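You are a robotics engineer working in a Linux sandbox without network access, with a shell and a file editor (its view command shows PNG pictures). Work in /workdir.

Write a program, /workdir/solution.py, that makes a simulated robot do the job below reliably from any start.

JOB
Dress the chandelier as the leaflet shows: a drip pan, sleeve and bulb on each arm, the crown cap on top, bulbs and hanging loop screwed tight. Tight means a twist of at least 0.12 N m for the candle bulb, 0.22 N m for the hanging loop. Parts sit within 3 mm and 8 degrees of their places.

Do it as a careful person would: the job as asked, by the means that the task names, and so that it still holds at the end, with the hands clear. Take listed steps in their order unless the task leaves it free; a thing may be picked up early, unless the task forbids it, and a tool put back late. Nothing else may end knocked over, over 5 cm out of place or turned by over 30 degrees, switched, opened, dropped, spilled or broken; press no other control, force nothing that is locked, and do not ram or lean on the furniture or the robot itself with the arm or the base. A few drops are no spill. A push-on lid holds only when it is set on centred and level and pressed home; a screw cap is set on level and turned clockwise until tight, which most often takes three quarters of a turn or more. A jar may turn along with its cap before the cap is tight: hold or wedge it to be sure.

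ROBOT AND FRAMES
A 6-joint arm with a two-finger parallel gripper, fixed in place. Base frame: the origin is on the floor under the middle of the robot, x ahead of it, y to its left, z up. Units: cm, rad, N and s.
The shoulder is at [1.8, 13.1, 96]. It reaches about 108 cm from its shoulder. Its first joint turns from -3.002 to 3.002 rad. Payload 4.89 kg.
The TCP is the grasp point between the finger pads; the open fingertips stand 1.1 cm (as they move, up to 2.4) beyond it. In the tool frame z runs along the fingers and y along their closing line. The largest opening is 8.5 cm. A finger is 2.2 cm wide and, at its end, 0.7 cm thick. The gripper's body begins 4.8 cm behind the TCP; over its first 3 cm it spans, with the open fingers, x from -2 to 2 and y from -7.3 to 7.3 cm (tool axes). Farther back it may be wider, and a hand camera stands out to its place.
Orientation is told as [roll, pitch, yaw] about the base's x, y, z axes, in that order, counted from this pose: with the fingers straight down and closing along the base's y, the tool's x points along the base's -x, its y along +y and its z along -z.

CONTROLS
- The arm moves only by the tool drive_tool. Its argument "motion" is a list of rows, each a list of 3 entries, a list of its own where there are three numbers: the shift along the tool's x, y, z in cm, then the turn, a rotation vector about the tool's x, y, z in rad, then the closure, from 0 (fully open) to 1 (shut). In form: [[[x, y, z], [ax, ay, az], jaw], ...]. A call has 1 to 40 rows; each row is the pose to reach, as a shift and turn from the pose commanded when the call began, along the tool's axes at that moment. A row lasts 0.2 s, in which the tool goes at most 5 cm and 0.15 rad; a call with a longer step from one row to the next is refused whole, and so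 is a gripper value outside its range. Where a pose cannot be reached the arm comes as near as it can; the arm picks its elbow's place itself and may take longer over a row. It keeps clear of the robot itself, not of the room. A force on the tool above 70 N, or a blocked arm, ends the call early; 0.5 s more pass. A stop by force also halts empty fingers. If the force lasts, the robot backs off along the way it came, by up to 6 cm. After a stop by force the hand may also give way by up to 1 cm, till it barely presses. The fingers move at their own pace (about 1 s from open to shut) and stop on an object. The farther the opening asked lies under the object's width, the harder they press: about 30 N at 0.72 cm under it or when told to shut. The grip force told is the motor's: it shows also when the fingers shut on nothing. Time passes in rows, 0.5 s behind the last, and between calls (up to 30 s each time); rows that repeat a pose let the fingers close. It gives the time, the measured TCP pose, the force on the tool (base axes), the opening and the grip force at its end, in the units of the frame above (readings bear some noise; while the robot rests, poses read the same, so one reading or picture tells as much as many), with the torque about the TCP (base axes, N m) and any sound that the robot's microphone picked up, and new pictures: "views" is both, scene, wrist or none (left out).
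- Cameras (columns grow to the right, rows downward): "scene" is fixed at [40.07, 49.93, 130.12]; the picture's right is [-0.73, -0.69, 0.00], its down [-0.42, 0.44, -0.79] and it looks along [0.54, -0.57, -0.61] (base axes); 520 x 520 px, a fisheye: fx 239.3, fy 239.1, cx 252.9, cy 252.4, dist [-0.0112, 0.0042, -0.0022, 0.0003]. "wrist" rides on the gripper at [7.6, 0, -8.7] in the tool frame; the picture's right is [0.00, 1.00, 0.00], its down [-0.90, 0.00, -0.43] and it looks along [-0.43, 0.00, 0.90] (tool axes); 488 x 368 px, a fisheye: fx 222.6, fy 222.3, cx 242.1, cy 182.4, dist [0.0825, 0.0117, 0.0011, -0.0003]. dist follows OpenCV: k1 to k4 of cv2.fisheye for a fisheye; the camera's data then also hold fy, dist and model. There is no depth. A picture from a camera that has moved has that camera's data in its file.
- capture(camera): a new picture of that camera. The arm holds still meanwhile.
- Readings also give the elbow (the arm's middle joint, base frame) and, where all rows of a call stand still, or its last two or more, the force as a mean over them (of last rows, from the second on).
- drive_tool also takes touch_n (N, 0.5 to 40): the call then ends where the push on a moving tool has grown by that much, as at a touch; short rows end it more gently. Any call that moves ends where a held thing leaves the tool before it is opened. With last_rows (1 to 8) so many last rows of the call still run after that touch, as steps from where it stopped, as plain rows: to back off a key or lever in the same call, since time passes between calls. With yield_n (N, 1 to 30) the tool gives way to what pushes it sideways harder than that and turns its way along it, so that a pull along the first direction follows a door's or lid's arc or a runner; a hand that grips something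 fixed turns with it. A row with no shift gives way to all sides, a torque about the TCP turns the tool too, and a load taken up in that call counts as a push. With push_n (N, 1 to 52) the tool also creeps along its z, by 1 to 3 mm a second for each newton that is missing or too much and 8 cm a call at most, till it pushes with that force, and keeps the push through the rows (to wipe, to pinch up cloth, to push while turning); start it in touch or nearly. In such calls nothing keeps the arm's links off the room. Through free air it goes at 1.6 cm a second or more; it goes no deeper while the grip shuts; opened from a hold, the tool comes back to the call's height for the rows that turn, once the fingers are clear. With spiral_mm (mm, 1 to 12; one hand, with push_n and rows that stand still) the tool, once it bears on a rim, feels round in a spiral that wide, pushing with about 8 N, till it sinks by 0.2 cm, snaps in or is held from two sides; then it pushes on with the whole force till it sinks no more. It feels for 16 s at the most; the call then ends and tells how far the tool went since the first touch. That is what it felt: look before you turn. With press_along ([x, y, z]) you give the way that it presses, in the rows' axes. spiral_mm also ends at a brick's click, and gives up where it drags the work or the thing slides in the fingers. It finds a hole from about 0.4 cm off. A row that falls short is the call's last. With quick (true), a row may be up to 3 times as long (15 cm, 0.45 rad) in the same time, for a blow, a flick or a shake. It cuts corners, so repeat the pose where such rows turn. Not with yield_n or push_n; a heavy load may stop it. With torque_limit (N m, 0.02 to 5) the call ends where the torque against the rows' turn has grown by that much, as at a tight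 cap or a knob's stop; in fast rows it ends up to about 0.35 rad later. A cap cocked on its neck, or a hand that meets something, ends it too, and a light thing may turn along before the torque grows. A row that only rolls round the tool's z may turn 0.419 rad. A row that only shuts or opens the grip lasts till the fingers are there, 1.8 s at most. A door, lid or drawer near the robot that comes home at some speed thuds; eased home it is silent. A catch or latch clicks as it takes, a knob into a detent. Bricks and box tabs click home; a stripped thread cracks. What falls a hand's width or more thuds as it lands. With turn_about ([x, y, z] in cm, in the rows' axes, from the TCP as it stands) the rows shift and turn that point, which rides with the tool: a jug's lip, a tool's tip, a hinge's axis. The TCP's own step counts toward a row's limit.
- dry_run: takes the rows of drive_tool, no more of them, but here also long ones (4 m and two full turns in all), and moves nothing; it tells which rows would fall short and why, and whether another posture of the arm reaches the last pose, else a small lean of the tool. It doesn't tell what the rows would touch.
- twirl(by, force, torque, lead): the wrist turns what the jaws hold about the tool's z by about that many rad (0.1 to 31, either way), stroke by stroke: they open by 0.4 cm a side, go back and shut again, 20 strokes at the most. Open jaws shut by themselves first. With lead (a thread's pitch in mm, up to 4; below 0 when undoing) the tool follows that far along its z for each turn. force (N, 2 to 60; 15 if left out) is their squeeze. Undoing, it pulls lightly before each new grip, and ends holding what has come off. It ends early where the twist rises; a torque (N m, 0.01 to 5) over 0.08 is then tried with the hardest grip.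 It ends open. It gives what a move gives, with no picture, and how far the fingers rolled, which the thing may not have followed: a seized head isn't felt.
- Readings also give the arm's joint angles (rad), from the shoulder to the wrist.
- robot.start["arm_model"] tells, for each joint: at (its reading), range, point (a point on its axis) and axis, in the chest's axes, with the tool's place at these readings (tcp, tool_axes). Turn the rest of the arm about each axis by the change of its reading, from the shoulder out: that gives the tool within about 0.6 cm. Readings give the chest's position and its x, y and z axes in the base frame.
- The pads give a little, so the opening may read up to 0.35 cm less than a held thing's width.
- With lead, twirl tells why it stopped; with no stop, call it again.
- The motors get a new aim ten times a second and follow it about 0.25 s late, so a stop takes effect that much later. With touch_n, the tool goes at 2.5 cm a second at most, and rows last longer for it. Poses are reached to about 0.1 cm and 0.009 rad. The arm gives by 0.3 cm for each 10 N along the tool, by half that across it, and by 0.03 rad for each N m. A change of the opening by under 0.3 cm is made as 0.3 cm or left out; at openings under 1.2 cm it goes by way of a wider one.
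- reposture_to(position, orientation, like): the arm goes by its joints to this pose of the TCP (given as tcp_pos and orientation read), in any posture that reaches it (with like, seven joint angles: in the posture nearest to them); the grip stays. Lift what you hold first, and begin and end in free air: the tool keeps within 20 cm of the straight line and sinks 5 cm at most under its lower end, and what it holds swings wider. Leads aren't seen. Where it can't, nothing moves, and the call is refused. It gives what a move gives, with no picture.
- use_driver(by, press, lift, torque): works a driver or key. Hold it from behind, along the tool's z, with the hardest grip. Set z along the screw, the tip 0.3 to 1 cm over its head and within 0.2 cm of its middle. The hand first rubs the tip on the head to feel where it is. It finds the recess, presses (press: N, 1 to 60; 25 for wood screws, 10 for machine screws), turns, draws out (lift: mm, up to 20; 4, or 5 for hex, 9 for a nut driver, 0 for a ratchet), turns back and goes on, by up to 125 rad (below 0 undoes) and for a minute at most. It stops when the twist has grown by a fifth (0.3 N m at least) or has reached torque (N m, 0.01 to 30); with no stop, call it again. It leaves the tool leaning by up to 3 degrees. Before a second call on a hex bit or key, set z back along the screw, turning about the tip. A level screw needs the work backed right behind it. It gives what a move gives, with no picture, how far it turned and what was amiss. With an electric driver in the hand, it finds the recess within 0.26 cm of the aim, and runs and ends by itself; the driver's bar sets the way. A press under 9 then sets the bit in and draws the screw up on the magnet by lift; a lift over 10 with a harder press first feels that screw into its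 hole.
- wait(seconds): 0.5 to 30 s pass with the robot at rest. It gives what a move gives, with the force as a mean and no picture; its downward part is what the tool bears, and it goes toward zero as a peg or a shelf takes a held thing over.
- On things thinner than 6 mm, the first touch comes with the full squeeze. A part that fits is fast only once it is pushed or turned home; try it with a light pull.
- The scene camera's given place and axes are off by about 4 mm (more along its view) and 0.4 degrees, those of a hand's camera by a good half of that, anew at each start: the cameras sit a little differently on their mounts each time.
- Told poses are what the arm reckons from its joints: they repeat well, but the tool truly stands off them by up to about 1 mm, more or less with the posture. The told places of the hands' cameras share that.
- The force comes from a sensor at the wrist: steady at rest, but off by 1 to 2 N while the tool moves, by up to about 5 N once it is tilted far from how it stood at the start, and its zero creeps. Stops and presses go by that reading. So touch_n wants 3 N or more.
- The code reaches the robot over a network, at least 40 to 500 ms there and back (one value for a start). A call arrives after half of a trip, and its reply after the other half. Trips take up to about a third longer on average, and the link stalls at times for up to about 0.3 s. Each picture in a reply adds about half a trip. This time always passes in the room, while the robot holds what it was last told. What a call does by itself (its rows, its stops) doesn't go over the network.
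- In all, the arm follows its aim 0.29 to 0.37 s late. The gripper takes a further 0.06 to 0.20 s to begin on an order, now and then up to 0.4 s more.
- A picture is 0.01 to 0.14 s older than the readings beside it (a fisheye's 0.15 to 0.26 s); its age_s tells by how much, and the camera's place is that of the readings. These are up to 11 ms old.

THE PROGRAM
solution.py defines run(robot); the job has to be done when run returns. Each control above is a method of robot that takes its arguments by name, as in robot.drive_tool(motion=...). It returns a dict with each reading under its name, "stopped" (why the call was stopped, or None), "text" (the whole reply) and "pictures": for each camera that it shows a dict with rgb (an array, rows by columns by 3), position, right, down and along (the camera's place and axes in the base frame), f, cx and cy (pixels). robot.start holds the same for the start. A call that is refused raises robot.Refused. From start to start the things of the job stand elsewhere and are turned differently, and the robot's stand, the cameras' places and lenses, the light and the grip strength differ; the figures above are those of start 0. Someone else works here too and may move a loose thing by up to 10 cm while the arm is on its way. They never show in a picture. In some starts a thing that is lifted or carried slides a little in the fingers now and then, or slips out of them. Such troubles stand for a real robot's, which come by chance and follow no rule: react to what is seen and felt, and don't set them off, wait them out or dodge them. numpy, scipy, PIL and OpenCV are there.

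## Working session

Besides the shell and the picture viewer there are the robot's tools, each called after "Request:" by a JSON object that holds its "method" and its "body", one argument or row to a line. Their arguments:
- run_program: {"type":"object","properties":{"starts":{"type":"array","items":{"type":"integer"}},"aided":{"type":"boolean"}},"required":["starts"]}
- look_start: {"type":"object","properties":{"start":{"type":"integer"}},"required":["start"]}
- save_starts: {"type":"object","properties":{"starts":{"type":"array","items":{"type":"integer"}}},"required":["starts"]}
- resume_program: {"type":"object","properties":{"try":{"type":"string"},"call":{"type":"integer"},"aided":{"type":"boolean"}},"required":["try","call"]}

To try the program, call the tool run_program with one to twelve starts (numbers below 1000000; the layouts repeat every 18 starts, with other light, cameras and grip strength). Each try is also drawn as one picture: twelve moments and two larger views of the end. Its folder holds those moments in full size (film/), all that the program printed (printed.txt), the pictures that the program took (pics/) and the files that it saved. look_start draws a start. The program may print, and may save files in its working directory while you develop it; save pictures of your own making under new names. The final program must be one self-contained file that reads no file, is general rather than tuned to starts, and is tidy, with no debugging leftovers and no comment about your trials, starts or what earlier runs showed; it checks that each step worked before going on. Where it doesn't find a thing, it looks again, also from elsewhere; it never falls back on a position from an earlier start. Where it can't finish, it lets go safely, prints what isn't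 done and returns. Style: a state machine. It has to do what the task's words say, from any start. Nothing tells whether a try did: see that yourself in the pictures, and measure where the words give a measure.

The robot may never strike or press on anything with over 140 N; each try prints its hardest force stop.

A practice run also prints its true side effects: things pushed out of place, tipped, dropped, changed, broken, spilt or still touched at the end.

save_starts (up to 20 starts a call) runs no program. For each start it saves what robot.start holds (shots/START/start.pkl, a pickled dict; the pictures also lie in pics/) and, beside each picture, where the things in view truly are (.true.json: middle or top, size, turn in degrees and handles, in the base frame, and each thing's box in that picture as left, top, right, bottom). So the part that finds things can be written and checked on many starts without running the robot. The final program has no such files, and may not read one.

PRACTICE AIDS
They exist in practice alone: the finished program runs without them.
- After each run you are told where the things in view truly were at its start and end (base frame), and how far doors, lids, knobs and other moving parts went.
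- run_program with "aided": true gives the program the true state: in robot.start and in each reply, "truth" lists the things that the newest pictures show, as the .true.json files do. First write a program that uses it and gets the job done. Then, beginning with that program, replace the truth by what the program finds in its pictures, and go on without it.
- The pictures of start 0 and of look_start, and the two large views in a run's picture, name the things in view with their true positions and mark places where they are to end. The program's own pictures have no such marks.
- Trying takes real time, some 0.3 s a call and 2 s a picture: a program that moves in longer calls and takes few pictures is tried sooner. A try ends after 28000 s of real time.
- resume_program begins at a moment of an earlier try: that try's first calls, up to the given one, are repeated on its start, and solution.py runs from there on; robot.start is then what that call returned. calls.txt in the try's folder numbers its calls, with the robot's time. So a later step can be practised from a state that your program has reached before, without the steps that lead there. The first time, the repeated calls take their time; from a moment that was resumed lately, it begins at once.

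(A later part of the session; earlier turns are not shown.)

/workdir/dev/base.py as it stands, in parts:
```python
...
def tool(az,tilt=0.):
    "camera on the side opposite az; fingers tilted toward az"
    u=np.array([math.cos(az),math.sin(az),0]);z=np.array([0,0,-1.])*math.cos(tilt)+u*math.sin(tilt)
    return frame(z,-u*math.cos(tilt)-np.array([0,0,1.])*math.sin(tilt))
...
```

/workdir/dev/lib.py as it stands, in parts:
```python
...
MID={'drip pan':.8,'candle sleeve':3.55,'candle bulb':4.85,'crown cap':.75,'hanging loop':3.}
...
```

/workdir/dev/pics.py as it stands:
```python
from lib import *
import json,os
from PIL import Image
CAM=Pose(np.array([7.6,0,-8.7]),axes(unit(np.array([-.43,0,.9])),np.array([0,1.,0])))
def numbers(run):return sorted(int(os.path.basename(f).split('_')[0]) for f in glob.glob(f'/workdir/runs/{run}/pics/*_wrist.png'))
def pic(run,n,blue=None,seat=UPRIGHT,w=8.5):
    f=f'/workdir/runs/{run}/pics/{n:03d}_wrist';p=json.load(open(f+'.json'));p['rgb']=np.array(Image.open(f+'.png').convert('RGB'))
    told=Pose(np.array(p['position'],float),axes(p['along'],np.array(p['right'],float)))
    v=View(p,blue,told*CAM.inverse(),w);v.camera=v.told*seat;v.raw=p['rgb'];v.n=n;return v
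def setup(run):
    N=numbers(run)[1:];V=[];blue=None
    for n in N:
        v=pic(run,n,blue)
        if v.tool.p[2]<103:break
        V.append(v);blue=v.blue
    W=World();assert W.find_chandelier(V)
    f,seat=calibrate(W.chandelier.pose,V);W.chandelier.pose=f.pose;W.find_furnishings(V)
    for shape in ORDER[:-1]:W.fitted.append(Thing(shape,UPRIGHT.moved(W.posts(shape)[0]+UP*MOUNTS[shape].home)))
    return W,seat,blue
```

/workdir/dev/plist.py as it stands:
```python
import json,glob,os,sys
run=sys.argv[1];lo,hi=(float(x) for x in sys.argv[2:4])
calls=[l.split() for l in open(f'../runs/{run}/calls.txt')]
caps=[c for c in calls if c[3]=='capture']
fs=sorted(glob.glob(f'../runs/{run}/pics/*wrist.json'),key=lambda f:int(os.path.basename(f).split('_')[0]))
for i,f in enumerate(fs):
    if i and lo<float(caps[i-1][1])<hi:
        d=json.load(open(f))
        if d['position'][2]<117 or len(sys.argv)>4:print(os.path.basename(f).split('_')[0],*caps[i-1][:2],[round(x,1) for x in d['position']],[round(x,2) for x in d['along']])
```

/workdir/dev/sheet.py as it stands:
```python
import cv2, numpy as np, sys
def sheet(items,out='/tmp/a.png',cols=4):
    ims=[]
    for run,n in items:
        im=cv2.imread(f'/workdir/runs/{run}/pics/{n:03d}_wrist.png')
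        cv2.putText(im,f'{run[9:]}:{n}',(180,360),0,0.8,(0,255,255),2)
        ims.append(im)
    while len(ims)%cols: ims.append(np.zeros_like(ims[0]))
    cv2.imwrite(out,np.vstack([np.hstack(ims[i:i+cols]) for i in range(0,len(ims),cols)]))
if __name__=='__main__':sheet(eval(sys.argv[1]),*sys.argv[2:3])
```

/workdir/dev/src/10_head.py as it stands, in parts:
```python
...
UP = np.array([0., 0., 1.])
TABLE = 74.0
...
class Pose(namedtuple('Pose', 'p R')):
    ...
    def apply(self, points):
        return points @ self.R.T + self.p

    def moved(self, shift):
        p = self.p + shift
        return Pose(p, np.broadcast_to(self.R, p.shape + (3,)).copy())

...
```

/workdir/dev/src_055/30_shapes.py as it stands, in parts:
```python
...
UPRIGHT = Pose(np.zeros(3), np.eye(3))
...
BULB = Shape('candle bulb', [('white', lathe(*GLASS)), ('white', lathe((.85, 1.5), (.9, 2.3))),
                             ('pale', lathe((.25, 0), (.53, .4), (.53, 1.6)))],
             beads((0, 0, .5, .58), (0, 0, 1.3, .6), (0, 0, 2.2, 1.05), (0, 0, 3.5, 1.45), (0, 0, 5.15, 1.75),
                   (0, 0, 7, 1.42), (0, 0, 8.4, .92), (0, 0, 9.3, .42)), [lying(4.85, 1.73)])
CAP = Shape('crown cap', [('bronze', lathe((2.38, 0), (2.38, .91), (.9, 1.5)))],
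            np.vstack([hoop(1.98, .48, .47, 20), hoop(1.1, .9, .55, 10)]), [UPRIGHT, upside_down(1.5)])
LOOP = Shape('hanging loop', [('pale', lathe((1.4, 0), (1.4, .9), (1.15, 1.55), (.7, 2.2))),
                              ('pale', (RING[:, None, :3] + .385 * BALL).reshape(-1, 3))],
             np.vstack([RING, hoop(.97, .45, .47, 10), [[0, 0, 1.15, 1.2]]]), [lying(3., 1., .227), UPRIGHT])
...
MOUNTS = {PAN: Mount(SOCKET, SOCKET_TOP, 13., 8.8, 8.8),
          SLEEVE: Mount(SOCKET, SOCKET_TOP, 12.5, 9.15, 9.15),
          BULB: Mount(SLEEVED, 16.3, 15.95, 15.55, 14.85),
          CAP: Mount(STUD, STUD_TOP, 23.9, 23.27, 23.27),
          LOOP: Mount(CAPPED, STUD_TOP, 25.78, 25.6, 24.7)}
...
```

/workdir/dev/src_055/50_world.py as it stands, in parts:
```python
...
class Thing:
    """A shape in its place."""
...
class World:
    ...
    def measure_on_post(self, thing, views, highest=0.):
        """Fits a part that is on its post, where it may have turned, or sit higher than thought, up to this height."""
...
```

```bash
cd /workdir/dev; cat > ca14.py <<'E'
from pics import *
def heights(run,items):
    W,seat,blue=setup(run)
    for shape,nums in items:
        V=[pic(run,n,blue,seat,5.2) for n in nums]
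        t=min((t for t in W.fitted if t.shape is shape),key=lambda t:np.linalg.norm(t.middle-(V[0].tool.p+6*V[0].tool.R[:,2]))) if shape is not LOOP else Thing(LOOP,UPRIGHT.moved(W.chandelier.pose.p+UP*MOUNTS[LOOP].home))
        f=W.measure_on_post(t,V,TABLE+MOUNTS[shape].entry+.3)
        print(run,shape.name,nums,'middle',f.pose.apply(UP*MID[shape.name]).round(2),'off',(f.pose.p-t.pose.p).round(2),'tilt %.1f match %.2f seen %.2f'%(np.degrees(np.arccos(min(1,f.pose.R[2,2]))),f.match,f.seen))
heights('057_start230',[(BULB,[766]),(BULB,[587]),(BULB,[488]),(LOOP,[940])])
heights('057_start172',[(BULB,[453]),(BULB,[542]),(BULB,[625]),(CAP,[645]),(LOOP,[773])])
E
python3 ca14.py; python3 plist.py 057_start172 700 1020 | tail -5; python3 sheet.py "[('057_start230',766),('057_start230',940),('057_start172',773),('057_start172',625)]"
```

```text
057_start230 candle bulb [766] middle [ 96.27 -29.69  93.72] off [-0.01  0.04  0.02] tilt 0.4 match 0.93 seen 1.00
057_start230 candle bulb [587] middle [96.24 -9.9  93.72] off [-0.02  0.04  0.02] tilt 0.4 match 0.93 seen 1.00
057_start230 candle bulb [488] middle [ 76.45 -29.83  93.72] off [-0.05 -0.06  0.02] tilt 0.0 match 0.90 seen 1.00
057_start230 hanging loop [940] middle [ 86.32 -19.87 101.6 ] off [-0.07  0.03 -0.1 ] tilt 0.7 match 0.89 seen 1.00
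057_start172 candle bulb [453] middle [ 64.54 -36.33  93.84] off [-0.04 -0.03  0.14] tilt 0.3 match 0.91 seen 1.00
057_start172 candle bulb [542] middle [ 50.55 -50.36  93.86] off [-0.   -0.04  0.16] tilt 0.4 match 0.89 seen 1.00
057_start172 candle bulb [625] middle [ 36.52 -36.34  93.81] off [-0.07 -0.    0.11] tilt 0.3 match 0.92 seen 1.00
057_start172 crown cap [645] middle [ 50.55 -36.32  97.98] off [-0.02  0.01 -0.04] tilt 0.1 match 0.87 seen 1.00
057_start172 hanging loop [773] middle [ 50.52 -36.33 101.76] off [-0.09  0.03  0.06] tilt 1.0 match 0.83 seen 1.00
332 284 890.0 [55.2, -28.3, 109.8] [-0.26, 0.34, -0.9]
340 291 915.6 [25.6, -69.9, 94.0] [0.18, -0.17, -0.97]
375 325 1013.3 [21.1, -68.2, 94.3] [0.06, 0.05, -1.0]
377 327 1018.4 [23.9, -66.2, 88.2] [0.06, 0.05, -1.0]
```

View /tmp/a.png

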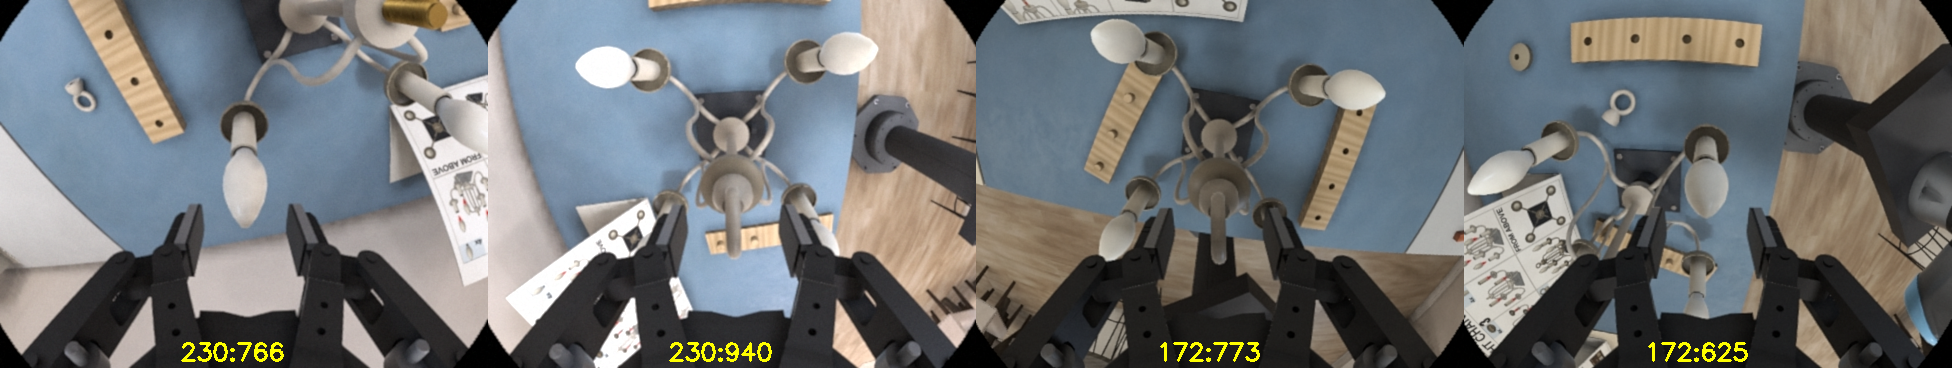

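```bash
cd /workdir/dev; md5sum ../solution.py solution_057.py
```

```text
efddfd6fa6d1a6f68b02fd002a77a94a  ../solution.py
efddfd6fa6d1a6f68b02fd002a77a94a  solution_057.py
```

Request:
{"method": "run_program", "body": {
  "starts": [183,184,185,187,188,191,193,195,210,248],
  "aided": false
}}

```text
start 183: the program ran to its end; ended at 2687 s after 688 calls; force stops 0; side effects: none; picture: runs/058_start183/film.png
truly, at the start (base frame, cm): drip pan middle [71.4, 65.3, 74.8], turned 129.0 degrees; candle sleeve middle [57.0, 38.5, 75.1], turned 131.0 degrees; drip pan middle [82.0, 53.6, 74.8], turned -129.0 degrees; candle sleeve middle [51.7, 42.0, 77.5], turned 160.0 degrees; drip pan middle [61.0, 58.5, 74.8], turned -149.0 degrees; candle sleeve middle [55.0, 68.0, 77.5], turned 79.0 degrees; drip pan middle [60.9, -16.8, 74.8], turned 18.0 degrees; candle sleeve middle [81.6, 43.5, 78.7], turned 172.0 degrees; crown cap middle [68.8, 16.1, 74.7], turned -115.0 degrees; candle bulb middle [80.2, 23.0, 75.7], turned -53.0 degrees; candle bulb middle [89.4, 21.1, 75.7], turned -177.0 degrees; candle bulb middle [60.9, -6.1, 75.7], turned 50.0 degrees; candle bulb middle [55.3, 10.0, 75.7], turned -26.0 degrees; hanging loop middle [90.7, 6.0, 75.0], turned 157.0 degrees
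truly, at the end (base frame, cm): drip pan middle [81.4, 15.1, 83.6], turned 129.0 degrees; candle sleeve middle [61.6, 15.0, 86.7], turned 104.0 degrees; drip pan middle [61.6, 15.1, 83.6], turned -93.0 degrees; candle sleeve middle [61.7, 35.0, 86.7], turned -1.0 degrees; drip pan middle [61.6, 34.9, 83.6], turned -101.0 degrees; candle sleeve middle [81.4, 35.0, 86.7], turned -110.0 degrees; drip pan middle [81.4, 34.9, 83.6], turned 23.0 degrees; candle sleeve middle [81.4, 15.0, 86.7], turned -18.0 degrees; crown cap middle [71.4, 25.0, 98.0], turned 55.0 degrees; candle bulb middle [61.6, 34.9, 93.7], turned 94.0 degrees; candle bulb middle [61.6, 15.1, 93.7], turned 143.0 degrees; candle bulb middle [81.4, 15.1, 93.7], turned -153.0 degrees; candle bulb middle [81.4, 34.9, 93.7], turned 85.0 degrees; hanging loop middle [71.5, 25.0, 101.7], turned 87.0 degrees
grip: the drip pan is no longer where it was

start 184: the program ran to its end; ended at 3044 s after 863 calls; force stops 0; side effects: none; picture: runs/058_start184/film.png
truly, at the start (base frame, cm): drip pan middle [90.7, -14.5, 74.8], turned -131.0 degrees; candle sleeve middle [69.9, -37.8, 77.5], turned -82.0 degrees; drip pan middle [87.0, 5.7, 74.8], turned 175.0 degrees; candle sleeve middle [78.2, -6.1, 77.5], turned 166.0 degrees; drip pan middle [50.5, -25.5, 74.8], turned 61.0 degrees; candle sleeve middle [63.6, -1.9, 77.5], turned -62.0 degrees; drip pan middle [24.9, -60.5, 74.8], turned -14.0 degrees; candle sleeve middle [65.9, -21.1, 77.5], turned 122.0 degrees; crown cap middle [60.3, -61.6, 74.7], turned -130.0 degrees; candle bulb middle [36.5, -27.4, 75.7], turned 73.0 degrees; candle bulb middle [39.7, -58.6, 75.7], turned -112.0 degrees; candle bulb middle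 [45.5, -18.2, 75.7], turned -121.0 degrees; candle bulb middle [42.3, -36.7, 75.7], turned -13.0 degrees; hanging loop middle [54.5, -42.5, 75.0], turned -138.0 degrees
truly, at the end (base frame, cm): drip pan middle [47.1, -32.8, 83.6], turned -138.0 degrees; candle sleeve middle [61.2, -18.9, 86.7], turned 92.0 degrees; drip pan middle [61.2, -46.9, 83.6], turned 171.0 degrees; candle sleeve middle [75.1, -32.8, 86.7], turned -22.0 degrees; drip pan middle [61.2, -18.9, 83.6], turned 61.0 degrees; candle sleeve middle [61.2, -47.0, 86.7], turned 106.0 degrees; drip pan middle [75.2, -32.9, 83.6], turned -13.0 degrees; candle sleeve middle [47.1, -32.9, 86.7], turned -44.0 degrees; crown cap middle [61.2, -32.9, 98.0], turned 35.0 degrees; candle bulb middle [47.2, -32.9, 93.7], turned 109.0 degrees; candle bulb middle [75.2, -32.9, 93.7], turned -106.0 degrees; candle bulb middle [61.2, -18.9, 93.7], turned 76.0 degrees; candle bulb middle [61.2, -46.9, 93.7], turned -83.0 degrees; hanging loop middle [61.2, -32.9, 101.7], turned 56.0 degrees
approach: the drip pan is no longer where it was
grip: stopped in row 7: the held thing left the tool; the commanded pose is now the measured one
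carry: stopped in row 16: the held thing left the tool; the commanded pose is now the measured one
grip: stopped in row 13: the held thing left the tool; the commanded pose is now the measured one

start 185: the program ran to its end; ended at 2525 s after 686 calls; force stops 0; side effects: none; picture: runs/058_start185/film.png
truly, at the start (base frame, cm): drip pan middle [34.1, 14.7, 74.8], turned 159.0 degrees; candle sleeve middle [70.5, 14.4, 77.5], turned -76.0 degrees; drip pan middle [45.6, 28.1, 74.8], turned -52.0 degrees; candle sleeve middle [73.6, 6.8, 75.1], turned -59.0 degrees; drip pan middle [48.6, -3.0, 74.8], turned 100.0 degrees; candle sleeve middle [60.1, -12.6, 77.5], turned -51.0 degrees; drip pan middle [61.2, -21.4, 74.8], turned 49.0 degrees; candle sleeve middle [63.7, 6.9, 77.5], turned 139.0 degrees; crown cap middle [82.3, 5.0, 74.7], turned 45.0 degrees; candle bulb middle [77.3, -8.7, 75.7], turned 111.0 degrees; candle bulb middle [96.9, -24.3, 75.7], turned -38.0 degrees; candle bulb middle [95.0, -36.3, 75.7], turned 154.0 degrees; candle bulb middle [61.2, 3.7, 75.7], turned 101.0 degrees; hanging loop middle [81.5, -28.6, 75.0], turned -15.0 degrees
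truly, at the end (base frame, cm): drip pan middle [68.3, -16.5, 83.6], turned -166.0 degrees; candle sleeve middle [82.2, -2.4, 86.7], turned 136.0 degrees; drip pan middle [82.3, -2.5, 83.6], turned -50.0 degrees; candle sleeve middle [54.3, -2.5, 86.7], turned 58.0 degrees; drip pan middle [54.2, -2.5, 83.6], turned 104.0 degrees; candle sleeve middle [68.2, 11.6, 86.7], turned 117.0 degrees; drip pan middle [68.2, 11.6, 83.6], turned 78.0 degrees; candle sleeve middle [68.3, -16.4, 86.7], turned 138.0 degrees; crown cap middle [68.3, -2.5, 98.0], turned -145.0 degrees; candle bulb middle [68.2, 11.5, 93.7], turned 61.0 degrees; candle bulb middle [82.2, -2.5, 93.7], turned 76.0 degrees; candle bulb middle [54.2, -2.5, 93.7], turned -90.0 degrees; candle bulb middle [68.2, -16.5, 93.7], turned 163.0 degrees; hanging loop middle [68.2, -2.5, 101.7], turned 69.0 degrees

start 187: the program ran to its end; ended at 2557 s after 752 calls; force stops 0; side effects: none; picture: runs/058_start187/film.png
truly, at the start (base frame, cm): drip pan middle [85.1, -2.3, 74.8], turned -46.0 degrees; candle sleeve middle [74.1, -11.2, 77.5], turned 57.0 degrees; drip pan middle [67.4, -25.8, 74.8], turned 57.0 degrees; candle sleeve middle [46.2, -34.3, 77.5], turned -63.0 degrees; drip pan middle [91.4, -25.3, 74.8], turned 118.0 degrees; candle sleeve middle [60.8, -54.4, 77.5], turned -146.0 degrees; drip pan middle [68.3, -72.5, 74.8], turned 129.0 degrees; candle sleeve middle [75.7, -56.2, 77.5], turned 65.0 degrees; crown cap middle [71.6, -60.1, 74.7], turned -45.0 degrees; candle bulb middle [32.5, -67.0, 75.7], turned 176.0 degrees; candle bulb middle [26.2, -63.0, 75.7], turned -168.0 degrees; candle bulb middle [75.0, -48.3, 75.7], turned 9.0 degrees;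 candle bulb middle [82.2, -49.8, 75.7], turned 12.0 degrees; hanging loop middle [45.9, -81.5, 75.0], turned -162.0 degrees
truly, at the end (base frame, cm): drip pan middle [78.7, -43.5, 83.6], turned -48.0 degrees; candle sleeve middle [78.7, -43.6, 86.7], turned -110.0 degrees; drip pan middle [50.7, -43.6, 83.6], turned -106.0 degrees; candle sleeve middle [64.7, -29.5, 86.7], turned 137.0 degrees; drip pan middle [64.7, -29.5, 83.6], turned 130.0 degrees; candle sleeve middle [64.7, -57.4, 86.7], turned -145.0 degrees; drip pan middle [64.7, -57.5, 83.6], turned 121.0 degrees; candle sleeve middle [50.7, -43.6, 86.7], turned -127.0 degrees; crown cap middle [64.7, -43.6, 98.0], turned 126.0 degrees; candle bulb middle [78.7, -43.5, 93.7], turned 100.0 degrees; candle bulb middle [64.7, -29.5, 93.7], turned 93.0 degrees; candle bulb middle [50.7, -43.5, 93.7], turned -65.0 degrees; candle bulb middle [64.7, -57.5, 93.7], turned 43.0 degrees; hanging loop middle [64.7, -43.5, 101.7], turned 148.0 degrees
grip: stopped in row 7: the held thing left the tool; the commanded pose is now the measured one

start 188: the program ran to its end; ended at 2981 s after 851 calls; force stops 0; side effects: none; picture: runs/058_start188/film.png
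truly, at the start (base frame, cm): drip pan middle [90.7, 4.6, 74.8], turned -19.0 degrees; candle sleeve middle [84.9, -26.0, 77.5], turned -151.0 degrees; drip pan middle [72.5, -23.8, 74.8], turned -31.0 degrees; candle sleeve middle [55.9, -16.3, 77.5], turned 157.0 degrees; drip pan middle [77.0, -0.4, 74.8], turned 59.0 degrees; candle sleeve middle [56.1, -32.5, 77.5], turned 87.0 degrees; drip pan middle [41.5, -22.9, 74.8], turned 5.0 degrees; candle sleeve middle [62.7, 3.2, 77.5], turned -72.0 degrees; crown cap middle [28.9, -56.1, 74.7], turned 117.0 degrees; candle bulb middle [57.9, -38.0, 75.7], turned -18.0 degrees; candle bulb middle [47.8, -31.9, 75.7], turned 53.0 degrees; candle bulb middle [42.4, -54.2, 75.7], turned -113.0 degrees; candle bulb middle [21.6, -46.5, 75.7], turned -168.0 degrees; hanging loop middle [67.5, -31.9, 75.0], turned 153.0 degrees
truly, at the end (base frame, cm): drip pan middle [47.1, -25.9, 83.6], turned -16.0 degrees; candle sleeve middle [75.2, -25.7, 86.7], turned 21.0 degrees; drip pan middle [61.2, -39.9, 83.6], turned -7.0 degrees; candle sleeve middle [47.2, -25.8, 86.7], turned -2.0 degrees; drip pan middle [61.1, -11.8, 83.6], turned 56.0 degrees; candle sleeve middle [61.2, -11.8, 86.7], turned -103.0 degrees; drip pan middle [75.2, -25.8, 83.6], turned 6.0 degrees; candle sleeve middle [61.2, -39.8, 86.7], turned 91.0 degrees; crown cap middle [61.1, -25.9, 98.0], turned -72.0 degrees; candle bulb middle [47.2, -25.8, 93.7], turned 166.0 degrees; candle bulb middle [61.2, -11.8, 93.7], turned 112.0 degrees; candle bulb middle [75.2, -25.8, 93.7], turned 83.0 degrees; candle bulb middle [61.2, -39.8, 93.7], turned 11.0 degrees; hanging loop middle [61.2, -25.8, 101.7], turned 24.0 degrees
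grip: stopped in row 3: the held thing left the tool; the commanded pose is now the measured one
grip: stopped in row 12: the held thing left the tool; the commanded pose is now the measured one
carry: stopped in row 6: the held thing left the tool; the commanded pose is now the measured one

start 191: the program ran to its end; ended at 2423 s after 706 calls; force stops 0; side effects: none; picture: runs/058_start191/film.png
truly, at the start (base frame, cm): drip pan middle [45.4, -2.1, 74.8], turned 32.0 degrees; candle sleeve middle [43.1, 17.0, 77.5], turned -74.0 degrees; drip pan middle [49.3, 31.5, 74.8], turned 3.0 degrees; candle sleeve middle [60.1, -2.2, 77.5], turned 21.0 degrees; drip pan middle [50.1, 20.9, 74.8], turned 80.0 degrees; candle sleeve middle [52.9, -17.6, 77.5], turned 10.0 degrees; drip pan middle [80.4, -22.0, 74.8], turned 155.0 degrees; candle sleeve middle [66.5, 29.0, 77.5], turned 140.0 degrees; crown cap middle [64.2, -54.7, 74.7], turned 27.0 degrees; candle bulb middle [52.1, -56.7, 75.7], turned -126.0 degrees; candle bulb middle [77.6, -50.2, 75.7], turned 101.0 degrees; candle bulb middle [64.2, -6.0, 75.7], turned 60.0 degrees; candle bulb middle [52.2, -48.9, 75.7], turned -146.0 degrees; hanging loop middle [80.9, -39.0, 75.0], turned 45.0 degrees
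truly, at the end (base frame, cm): drip pan middle [51.6, -5.0, 83.6], turned 31.0 degrees; candle sleeve middle [51.5, -5.1, 86.7], turned 98.0 degrees; drip pan middle [71.4, -24.9, 83.6], turned 5.0 degrees; candle sleeve middle [71.4, -24.9, 86.7], turned -167.0 degrees; drip pan middle [51.6, -24.8, 83.6], turned 93.0 degrees; candle sleeve middle [51.6, -24.8, 86.7], turned -175.0 degrees; drip pan middle [71.4, -5.0, 83.6], turned 155.0 degrees; crown cap middle [61.5, -14.9, 98.0], turned -164.0 degrees; candle bulb middle [51.6, -5.1, 93.7], turned -105.0 degrees; candle bulb middle [51.6, -24.9, 93.7], turned 61.0 degrees; candle bulb middle [71.4, -24.9, 93.7], turned -23.0 degrees; candle bulb middle [71.4, -5.1, 93.7], turned 83.0 degrees; hanging loop middle [61.5, -15.0, 101.7], turned 88.0 degrees
grip: stopped in row 8: the held thing left the tool; the commanded pose is now the measured one

start 193: the program ran to its end; ended at 2464 s after 713 calls; force stops 0; side effects: none; picture: runs/058_start193/film.png
truly, at the start (base frame, cm): drip pan middle [61.4, 44.5, 74.8], turned 41.0 degrees; candle sleeve middle [64.9, 22.2, 77.5], turned -18.0 degrees; drip pan middle [82.8, 41.3, 74.8], turned 151.0 degrees; candle sleeve middle [81.9, 11.6, 77.5], turned -167.0 degrees; drip pan middle [75.1, 49.9, 74.8], turned 95.0 degrees; candle sleeve middle [58.6, 33.8, 77.5], turned 71.0 degrees; drip pan middle [80.6, -39.5, 74.8], turned 158.0 degrees; candle sleeve middle [66.7, 13.8, 77.5], turned -77.0 degrees; crown cap middle [79.8, -13.8, 74.7], turned 124.0 degrees; candle bulb middle [63.3, -11.4, 75.7], turned 120.0 degrees; candle bulb middle [69.3, -41.1, 75.7], turned -156.0 degrees; candle bulb middle [98.0, -35.8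, 75.7], turned 128.0 degrees; candle bulb middle [64.7, 0.1, 75.7], turned 157.0 degrees; hanging loop middle [90.6, -5.5, 75.0], turned 50.0 degrees
truly, at the end (base frame, cm): drip pan middle [86.4, -9.9, 83.6], turned 37.0 degrees; candle sleeve middle [86.3, -9.9, 86.7], turned -177.0 degrees; drip pan middle [66.6, 9.9, 83.6], turned 179.0 degrees; candle sleeve middle [66.7, -9.9, 86.7], turned 3.0 degrees; drip pan middle [66.6, -9.9, 83.6], turned 97.0 degrees; candle sleeve middle [86.3, 10.0, 86.7], turned -118.0 degrees; drip pan middle [86.4, 10.0, 83.6], turned -172.0 degrees; candle sleeve middle [66.6, 10.0, 86.7], turned -80.0 degrees; crown cap middle [76.4, 0.0, 98.0], turned -79.0 degrees; candle bulb middle [86.4, -9.9, 93.7], turned -127.0 degrees; candle bulb middle [86.4, 9.9, 93.7], turned -63.0 degrees; candle bulb middle [66.6, -9.9, 93.7], turned -110.0 degrees; candle bulb middle [66.6, 9.9, 93.7], turned 145.0 degrees; hanging loop middle [76.5, 0.0, 101.7], turned 89.0 degrees
approach: the drip pan is no longer where it was

start 195: the program ran to its end; ended at 2926 s after 801 calls; force stops 0; side effects: none; picture: runs/058_start195/film.png
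truly, at the start (base frame, cm): drip pan middle [39.2, 2.4, 74.8], turned -153.0 degrees; candle sleeve middle [42.1, -21.7, 77.5], turned -25.0 degrees; drip pan middle [52.1, -4.9, 74.8], turned -134.0 degrees; candle sleeve middle [60.6, -9.1, 77.5], turned 151.0 degrees; drip pan middle [40.3, -9.3, 74.8], turned 155.0 degrees; candle sleeve middle [49.9, -32.5, 77.5], turned -26.0 degrees; drip pan middle [59.6, -63.5, 74.8], turned 67.0 degrees; candle sleeve middle [61.0, -30.1, 78.7], turned 163.0 degrees; crown cap middle [50.4, -64.7, 74.7], turned 150.0 degrees; candle bulb middle [67.4, -50.4, 75.7], turned -132.0 degrees; candle bulb middle [74.0, -50.2, 75.7], turned 148.0 degrees; candle bulb middle [43.7, -77.9, 75.7], turned -29.0 degrees; candle bulb middle [41.0, -57.7, 75.7], turned -87.0 degrees; hanging loop middle [48.2, -56.4, 75.0], turned -111.0 degrees
truly, at the end (base frame, cm): drip pan middle [66.4, -40.1, 83.6], turned -154.0 degrees; candle sleeve middle [46.7, -40.0, 86.7], turned 142.0 degrees; drip pan middle [46.6, -40.0, 83.6], turned -139.0 degrees; candle sleeve middle [66.5, -40.1, 86.7], turned -38.0 degrees; drip pan middle [46.6, -59.8, 83.6], turned 172.0 degrees; candle sleeve middle [46.6, -59.9, 86.7], turned -176.0 degrees; drip pan middle [66.4, -59.9, 83.6], turned 65.0 degrees; candle sleeve middle [66.5, -59.8, 86.7], turned 12.0 degrees; crown cap middle [56.5, -50.0, 98.0], turned 49.0 degrees; candle bulb middle [66.4, -40.1, 93.7], turned 77.0 degrees; candle bulb middle [46.6, -40.1, 93.7], turned 125.0 degrees; candle bulb middle [66.4, -59.9, 93.7], turned 80.0 degrees; candle bulb middle [46.6, -59.9, 93.7], turned 88.0 degrees; hanging loop middle [56.5, -50.0, 101.7], turned 72.0 degrees
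grip: stopped in row 5: the force on the tool changed by as much as was asked; the commanded pose now lies on the row's line, as far along as the tool got
carry: stopped in row 3: the held thing left the tool; the commanded pose is now the measured one

start 210: the program ran to its end; ended at 2936 s after 801 calls; force stops 0; side effects: none; picture: runs/058_start210/film.png
truly, at the start (base frame, cm): drip pan middle [65.7, -57.1, 74.8], turned -95.0 degrees; candle sleeve middle [81.8, -54.6, 78.7], turned -72.0 degrees; drip pan middle [92.8, -35.7, 74.8], turned 94.0 degrees; candle sleeve middle [81.3, -26.0, 77.5], turned 166.0 degrees; drip pan middle [92.7, -58.1, 74.8], turned 125.0 degrees; candle sleeve middle [96.6, -27.8, 77.5], turned -137.0 degrees; drip pan middle [47.2, -44.1, 74.8], turned 8.0 degrees; candle sleeve middle [74.4, -31.5, 77.5], turned -169.0 degrees; crown cap middle [56.5, -35.8, 74.7], turned -68.0 degrees; candle bulb middle [23.5, -50.4, 75.7], turned -88.0 degrees; candle bulb middle [70.3, -43.5, 75.7], turned 76.0 degrees; candle bulb middle [39.5, -33.6, 75.7], turned -7.0 degrees; candle bulb middle [49.5, -63.3, 75.7], turned 153.0 degrees; hanging loop middle [25.0, -40.5, 75.0], turned 20.0 degrees
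truly, at the end (base frame, cm): drip pan middle [50.1, -36.6, 83.6], turned 76.0 degrees; candle sleeve middle [69.8, -56.4, 86.7], turned 133.0 degrees; drip pan middle [50.1, -56.4, 83.6], turned 98.0 degrees; candle sleeve middle [50.2, -56.4, 86.7], turned 2.0 degrees; drip pan middle [69.9, -56.4, 83.6], turned -177.0 degrees; candle sleeve middle [69.8, -36.6, 86.7], turned 31.0 degrees; drip pan middle [69.9, -36.5, 83.6], turned 4.0 degrees; candle sleeve middle [50.2, -36.6, 86.7], turned 2.0 degrees; crown cap middle [60.1, -46.4, 98.0], turned 102.0 degrees; candle bulb middle [69.9, -36.6, 93.7], turned 101.0 degrees; candle bulb middle [50.1, -36.6, 93.7], turned -105.0 degrees; candle bulb middle [69.9, -56.4, 93.7], turned 46.0 degrees; candle bulb middle [50.1, -56.4, 93.7], turned 92.0 degrees; hanging loop middle [60.0, -46.5, 101.7], turned 58.0 degrees
grip: stopped in row 9: the held thing left the tool; the commanded pose is now the measured one

start 248: the program ran to its end; ended at 2836 s after 963 calls; force stops 0; side effects: none; picture: runs/058_start248/film.png
truly, at the start (base frame, cm): drip pan middle [76.5, 14.6, 74.8], turned -111.0 degrees; candle sleeve middle [78.1, 3.0, 78.7], turned -136.0 degrees; drip pan middle [90.6, 20.7, 74.8], turned 123.0 degrees; candle sleeve middle [96.0, -6.0, 77.5], turned -53.0 degrees; drip pan middle [85.0, -5.9, 74.8], turned 176.0 degrees; candle sleeve middle [92.4, -19.0, 78.3], turned -27.0 degrees; drip pan middle [68.4, -57.4, 74.8], turned -167.0 degrees; candle sleeve middle [83.0, -12.1, 77.5], turned 7.0 degrees; crown cap middle [70.0, -31.1, 74.7], turned -44.0 degrees; candle bulb middle [84.2, -36.1, 75.7], turned 79.0 degrees; candle bulb middle [94.2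, -34.5, 75.7], turned -43.0 degrees; candle bulb middle [76.5, -26.1, 75.7], turned 138.0 degrees; candle bulb middle [77.7, -15.6, 75.7], turned 130.0 degrees; hanging loop middle [85.9, -54.8, 75.0], turned 78.0 degrees
truly, at the end (base frame, cm): drip pan middle [76.7, -10.1, 83.6], turned -95.0 degrees; candle sleeve middle [96.4, -29.9, 86.7], turned 126.0 degrees; drip pan middle [96.4, -10.1, 83.6], turned 134.0 degrees; candle sleeve middle [76.6, -30.0, 86.7], turned 115.0 degrees; drip pan middle [96.5, -29.9, 83.6], turned -123.0 degrees; candle sleeve middle [76.6, -10.0, 86.7], turned 139.0 degrees; drip pan middle [76.7, -29.9, 83.6], turned -165.0 degrees; candle sleeve middle [96.4, -10.0, 86.7], turned 58.0 degrees; crown cap middle [86.6, -20.0, 98.0], turned 155.0 degrees; candle bulb middle [76.6, -10.1, 93.7], turned 72.0 degrees; candle bulb middle [96.4, -29.9, 93.7], turned 83.0 degrees; candle bulb middle [96.4, -10.1, 93.7], turned 126.0 degrees; candle bulb middle [76.6, -29.9, 93.7], turned -71.0 degrees; hanging loop middle [86.5, -20.0, 101.7], turned 106.0 degrees
```

```bash
cd /workdir/dev; md5sum ../solution.py solution_057.py ../runs/058_start191/solution.py; python3 lint.py; grep -n -i "truth\|pickle\|open(\|start [0-9]\|trial\|debug" ../solution.py; grep -n "print(" ../solution.py; for p in "held thing left" "no longer where" "touched something" "force on the tool changed" "no way"; do echo "$p: $(cat ../runs/05[78]_start*/printed.txt | grep -c "$p") in $(grep -l "$p" ../runs/05[78]_start*/printed.txt | sed 's/.*start//;s/\/.*//' | tr '\n' ' ')"; done; cat ../runs/05[78]_start*/printed.txt | cut -c1-60 | sed 's/row [0-9]*/row N/' | sort | uniq -c; python3 plist.py 058_start191 300 2500
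```

```text
efddfd6fa6d1a6f68b02fd002a77a94a  ../solution.py
efddfd6fa6d1a6f68b02fd002a77a94a  solution_057.py
efddfd6fa6d1a6f68b02fd002a77a94a  ../runs/058_start191/solution.py
undefined set()
long []
1482:                print(f'{state.__name__}: {trouble}')
1488:            print(f'Not done: a {shape.name} is not on.')
1491:                print(f'Not done: a {thing.shape.name} is not tight.')
held thing left: 12 in 181 184 187 188 191 195 210 
no longer where: 5 in 172 230 183 184 193 
touched something: 2 in 179 
force on the tool changed: 1 in 195 
no way: 1 in 230 
      1 approach: the candle bulb is no longer where it was
      2 approach: the drip pan is no longer where it was
      2 approach: the fingers touched something on the way to the ca
      1 carry: stopped in row N: the held thing left the tool; the 
      2 carry: stopped in row N: the held thing left the tool; the c
      1 carry: there is no way with the drip pan
      1 grip: stopped in row N: the force on the tool changed by as 
      3 grip: stopped in row N: the held thing left the tool; the c
      6 grip: stopped in row N: the held thing left the tool; the co
      2 grip: the drip pan is no longer where it was
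174 140 394.1 [41.5, 31.3, 90.6] [0.43, -0.0, -0.9]
176 142 398.6 [41.7, 31.4, 85.0] [0.43, -0.0, -0.9]
182 147 420.9 [67.3, -24.9, 103.3] [0.43, 0.0, -0.9]
190 154 437.7 [63.7, -24.8, 100.0] [0.43, -0.0, -0.9]
196 159 452.3 [57.6, 24.1, 93.6] [0.5, 0.29, -0.81]
198 161 456.6 [58.4, 24.5, 88.5] [0.5, 0.29, -0.81]
205 167 475.2 [76.5, -3.1, 106.9] [-0.55, -0.2, -0.81]
212 174 492.7 [80.2, -1.6, 103.0] [-0.52, -0.19, -0.83]
217 178 507.4 [42.8, 27.1, 93.5] [-0.0, -0.58, -0.81]
219 180 511.7 [42.9, 26.1, 88.6] [-0.0, -0.58, -0.81]
225 185 530.2 [50.4, -10.6, 107.1] [0.1, 0.57, -0.81]
232 192 547.6 [49.7, -14.9, 102.7] [0.1, 0.57, -0.81]
236 196 557.2 [51.4, -23.8, 94.9] [-0.08, 0.36, -0.93]
239 198 562.1 [54.6, -23.0, 91.2] [-0.09, 0.25, -0.96]
244 203 582.8 [50.9, -22.5, 109.7] [0.05, -0.26, -0.96]
252 210 598.9 [50.4, -20.0, 108.0] [0.05, -0.25, -0.97]
256 214 613.8 [64.8, 6.5, 93.5] [-0.29, -0.5, -0.82]
258 216 618.0 [64.5, 5.6, 88.6] [-0.29, -0.5, -0.81]
264 221 640.3 [67.5, -29.1, 107.0] [0.38, 0.44, -0.81]
271 228 657.8 [64.8, -32.4, 102.8] [0.38, 0.44, -0.81]
276 232 670.4 [50.4, -51.1, 94.2] [0.16, 0.2, -0.97]
278 234 675.0 [51.7, -49.4, 88.3] [0.15, 0.19, -0.97]
284 240 702.5 [72.9, 3.9, 98.4] [-0.17, -0.95, -0.25]
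291 246 714.7 [74.1, 11.1, 98.3] [-0.17, -0.95, -0.25]
299 254 741.6 [67.9, -11.8, 104.5] [0.19, 0.39, -0.9]
302 256 746.9 [78.1, -8.4, 104.5] [-0.39, 0.19, -0.9]
366 316 955.7 [78.1, -8.3, 109.8] [-0.39, 0.18, -0.9]
370 320 975.3 [72.7, -51.0, 92.3] [0.27, 0.05, -0.96]
373 322 979.8 [72.0, -51.0, 86.8] [0.26, 0.05, -0.96]
380 329 1015.8 [48.9, -17.4, 92.1] [0.33, -0.9, 0.27]
386 335 1028.3 [46.0, -9.8, 89.7] [0.33, -0.9, 0.27]
396 344 1066.8 [45.4, -29.3, 104.6] [0.35, 0.25, -0.9]
398 346 1072.0 [55.9, -31.0, 104.6] [-0.25, 0.35, -0.9]
450 395 1265.3 [49.1, -32.0, 109.8] [0.14, 0.41, -0.9]
456 401 1287.4 [49.9, -55.1, 94.1] [0.2, -0.15, -0.97]
458 403 1292.3 [51.3, -56.3, 88.4] [0.2, -0.15, -0.97]
465 409 1321.5 [50.0, -14.1, 98.4] [0.18, 0.95, -0.26]
471 415 1333.6 [48.7, -19.7, 100.4] [0.18, 0.95, -0.26]
477 421 1355.4 [47.3, -11.4, 104.5] [0.24, 0.36, -0.9]
479 423 1360.7 [57.8, -9.2, 104.6] [-0.36, 0.24, -0.9]
531 472 1545.1 [52.0, -12.6, 109.8] [-0.03, 0.43, -0.9]
535 476 1566.5 [64.9, -2.9, 93.5] [0.06, -0.18, -0.98]
537 478 1571.0 [66.1, -4.9, 88.4] [-0.0, -0.17, -0.99]
545 485 1612.0 [71.0, -34.1, 96.4] [0.03, 1.0, -0.08]
551 491 1623.8 [70.7, -41.9, 95.9] [0.03, 1.0, -0.08]
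557 497 1648.5 [66.3, -30.5, 104.7] [0.28, 0.32, -0.91]
559 499 1653.7 [76.9, -29.8, 104.6] [-0.33, 0.28, -0.9]
622 560 1859.2 [77.0, -29.9, 109.9] [-0.32, 0.29, -0.9]
627 565 1873.2 [58.1, -49.7, 90.6] [0.33, -0.27, -0.9]
629 567 1877.7 [58.4, -49.7, 85.1] [0.33, -0.28, -0.9]
635 572 1899.5 [63.9, -18.0, 113.7] [-0.27, 0.33, -0.9]
642 579 1914.8 [66.2, -20.7, 113.3] [-0.28, 0.33, -0.9]
647 584 1934.6 [76.3, -34.6, 92.9] [0.15, -0.15, -0.98]
649 586 1939.2 [75.4, -33.6, 86.9] [0.15, -0.16, -0.98]
656 593 1973.1 [54.7, -14.8, 95.4] [0.9, -0.0, 0.43]
663 600 1990.3 [47.2, -15.9, 95.4] [0.89, 0.03, 0.45]
672 608 2025.9 [56.6, -20.9, 113.5] [0.27, 0.34, -0.9]
674 610 2031.1 [67.2, -19.7, 113.6] [-0.33, 0.27, -0.9]
770 703 2408.4 [61.8, -7.3, 112.6] [-0.02, -0.43, -0.9]
```

View /workdir/runs/058_start191/film.png

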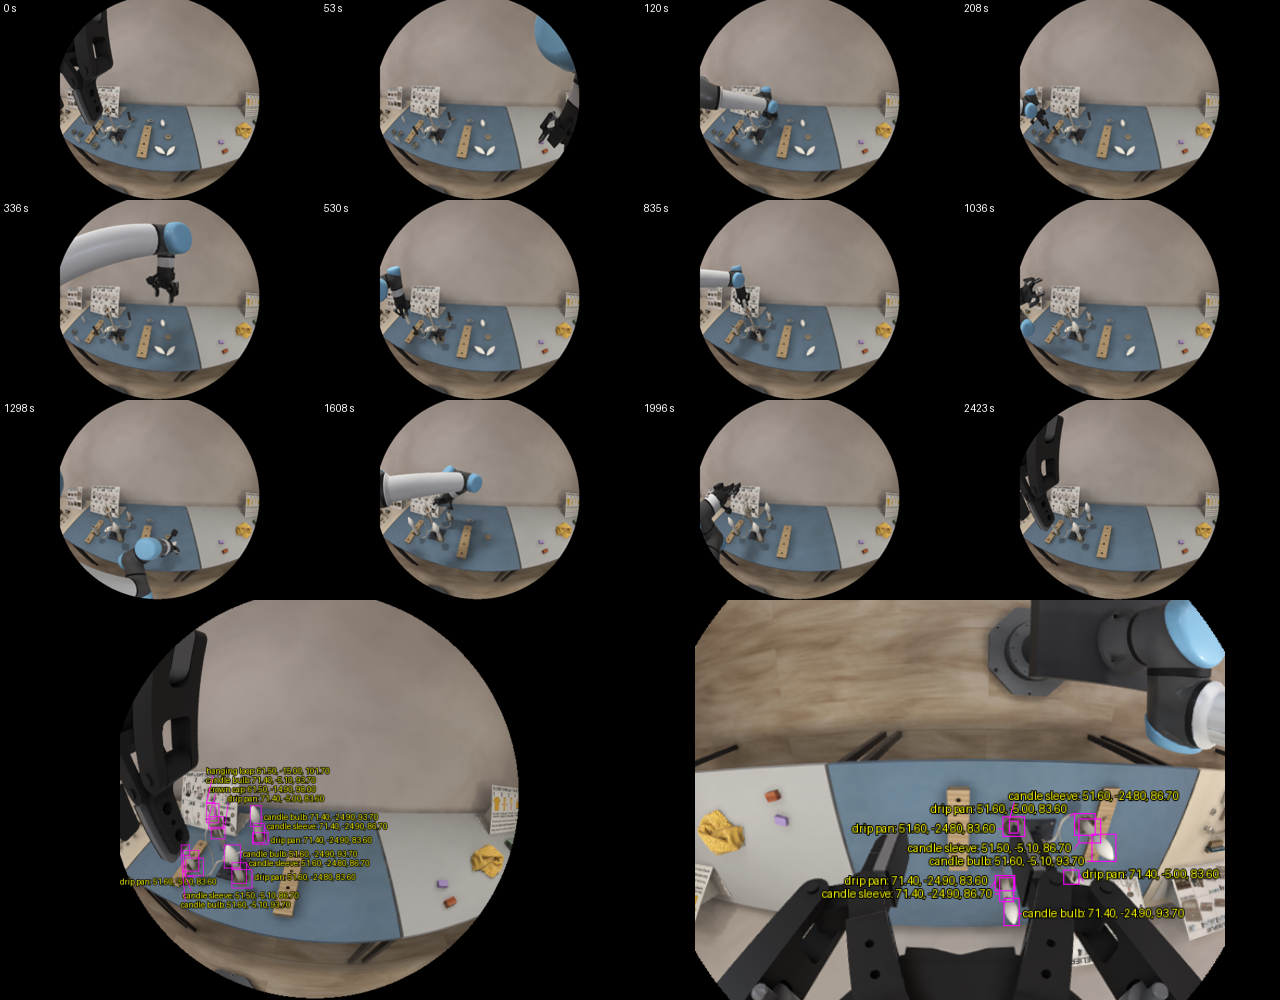

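```bash
cd /workdir; md5sum solution.py dev/solution_057.py; wc -l solution.py; cd dev; cat sheet.py; echo ------; cat ca14.py; ls /workdir | head -50
```

```text
efddfd6fa6d1a6f68b02fd002a77a94a  solution.py
efddfd6fa6d1a6f68b02fd002a77a94a  dev/solution_057.py
1922 solution.py
import cv2, numpy as np, sys
def sheet(items,out='/tmp/a.png',cols=4):
    ims=[]
    for run,n in items:
        im=cv2.imread(f'/workdir/runs/{run}/pics/{n:03d}_wrist.png')
        cv2.putText(im,f'{run[9:]}:{n}',(180,360),0,0.8,(0,255,255),2)
        ims.append(im)
    while len(ims)%cols: ims.append(np.zeros_like(ims[0]))
    cv2.imwrite(out,np.vstack([np.hstack(ims[i:i+cols]) for i in range(0,len(ims),cols)]))
if __name__=='__main__':sheet(eval(sys.argv[1]),*sys.argv[2:3])
------
from pics import *
def heights(run,items):
    W,seat,blue=setup(run)
    for shape,nums in items:
        V=[pic(run,n,blue,seat,5.2) for n in nums]
        t=min((t for t in W.fitted if t.shape is shape),key=lambda t:np.linalg.norm(t.middle-(V[0].tool.p+6*V[0].tool.R[:,2]))) if shape is not LOOP else Thing(LOOP,UPRIGHT.moved(W.chandelier.pose.p+UP*MOUNTS[LOOP].home))
        f=W.measure_on_post(t,V,TABLE+MOUNTS[shape].entry+.3)
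        print(run,shape.name,nums,'middle',f.pose.apply(UP*MID[shape.name]).round(2),'off',(f.pose.p-t.pose.p).round(2),'tilt %.1f match %.2f seen %.2f'%(np.degrees(np.arccos(min(1,f.pose.R[2,2]))),f.match,f.seen))
heights('057_start230',[(BULB,[766]),(BULB,[587]),(BULB,[488]),(LOOP,[940])])
heights('057_start172',[(BULB,[453]),(BULB,[542]),(BULB,[625]),(CAP,[645]),(LOOP,[773])])
data
dev
pics
runs
shots
solution.py
start0
```

```bash
cd /workdir/dev; python3 sheet.py "[('058_start191',212),('058_start191',291),('058_start191',366),('058_start191',770)]"; ls -la /tmp/a.png
```

```text
-rw-r--r-- 1 agent agent 1002037 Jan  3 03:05 /tmp/a.png
```

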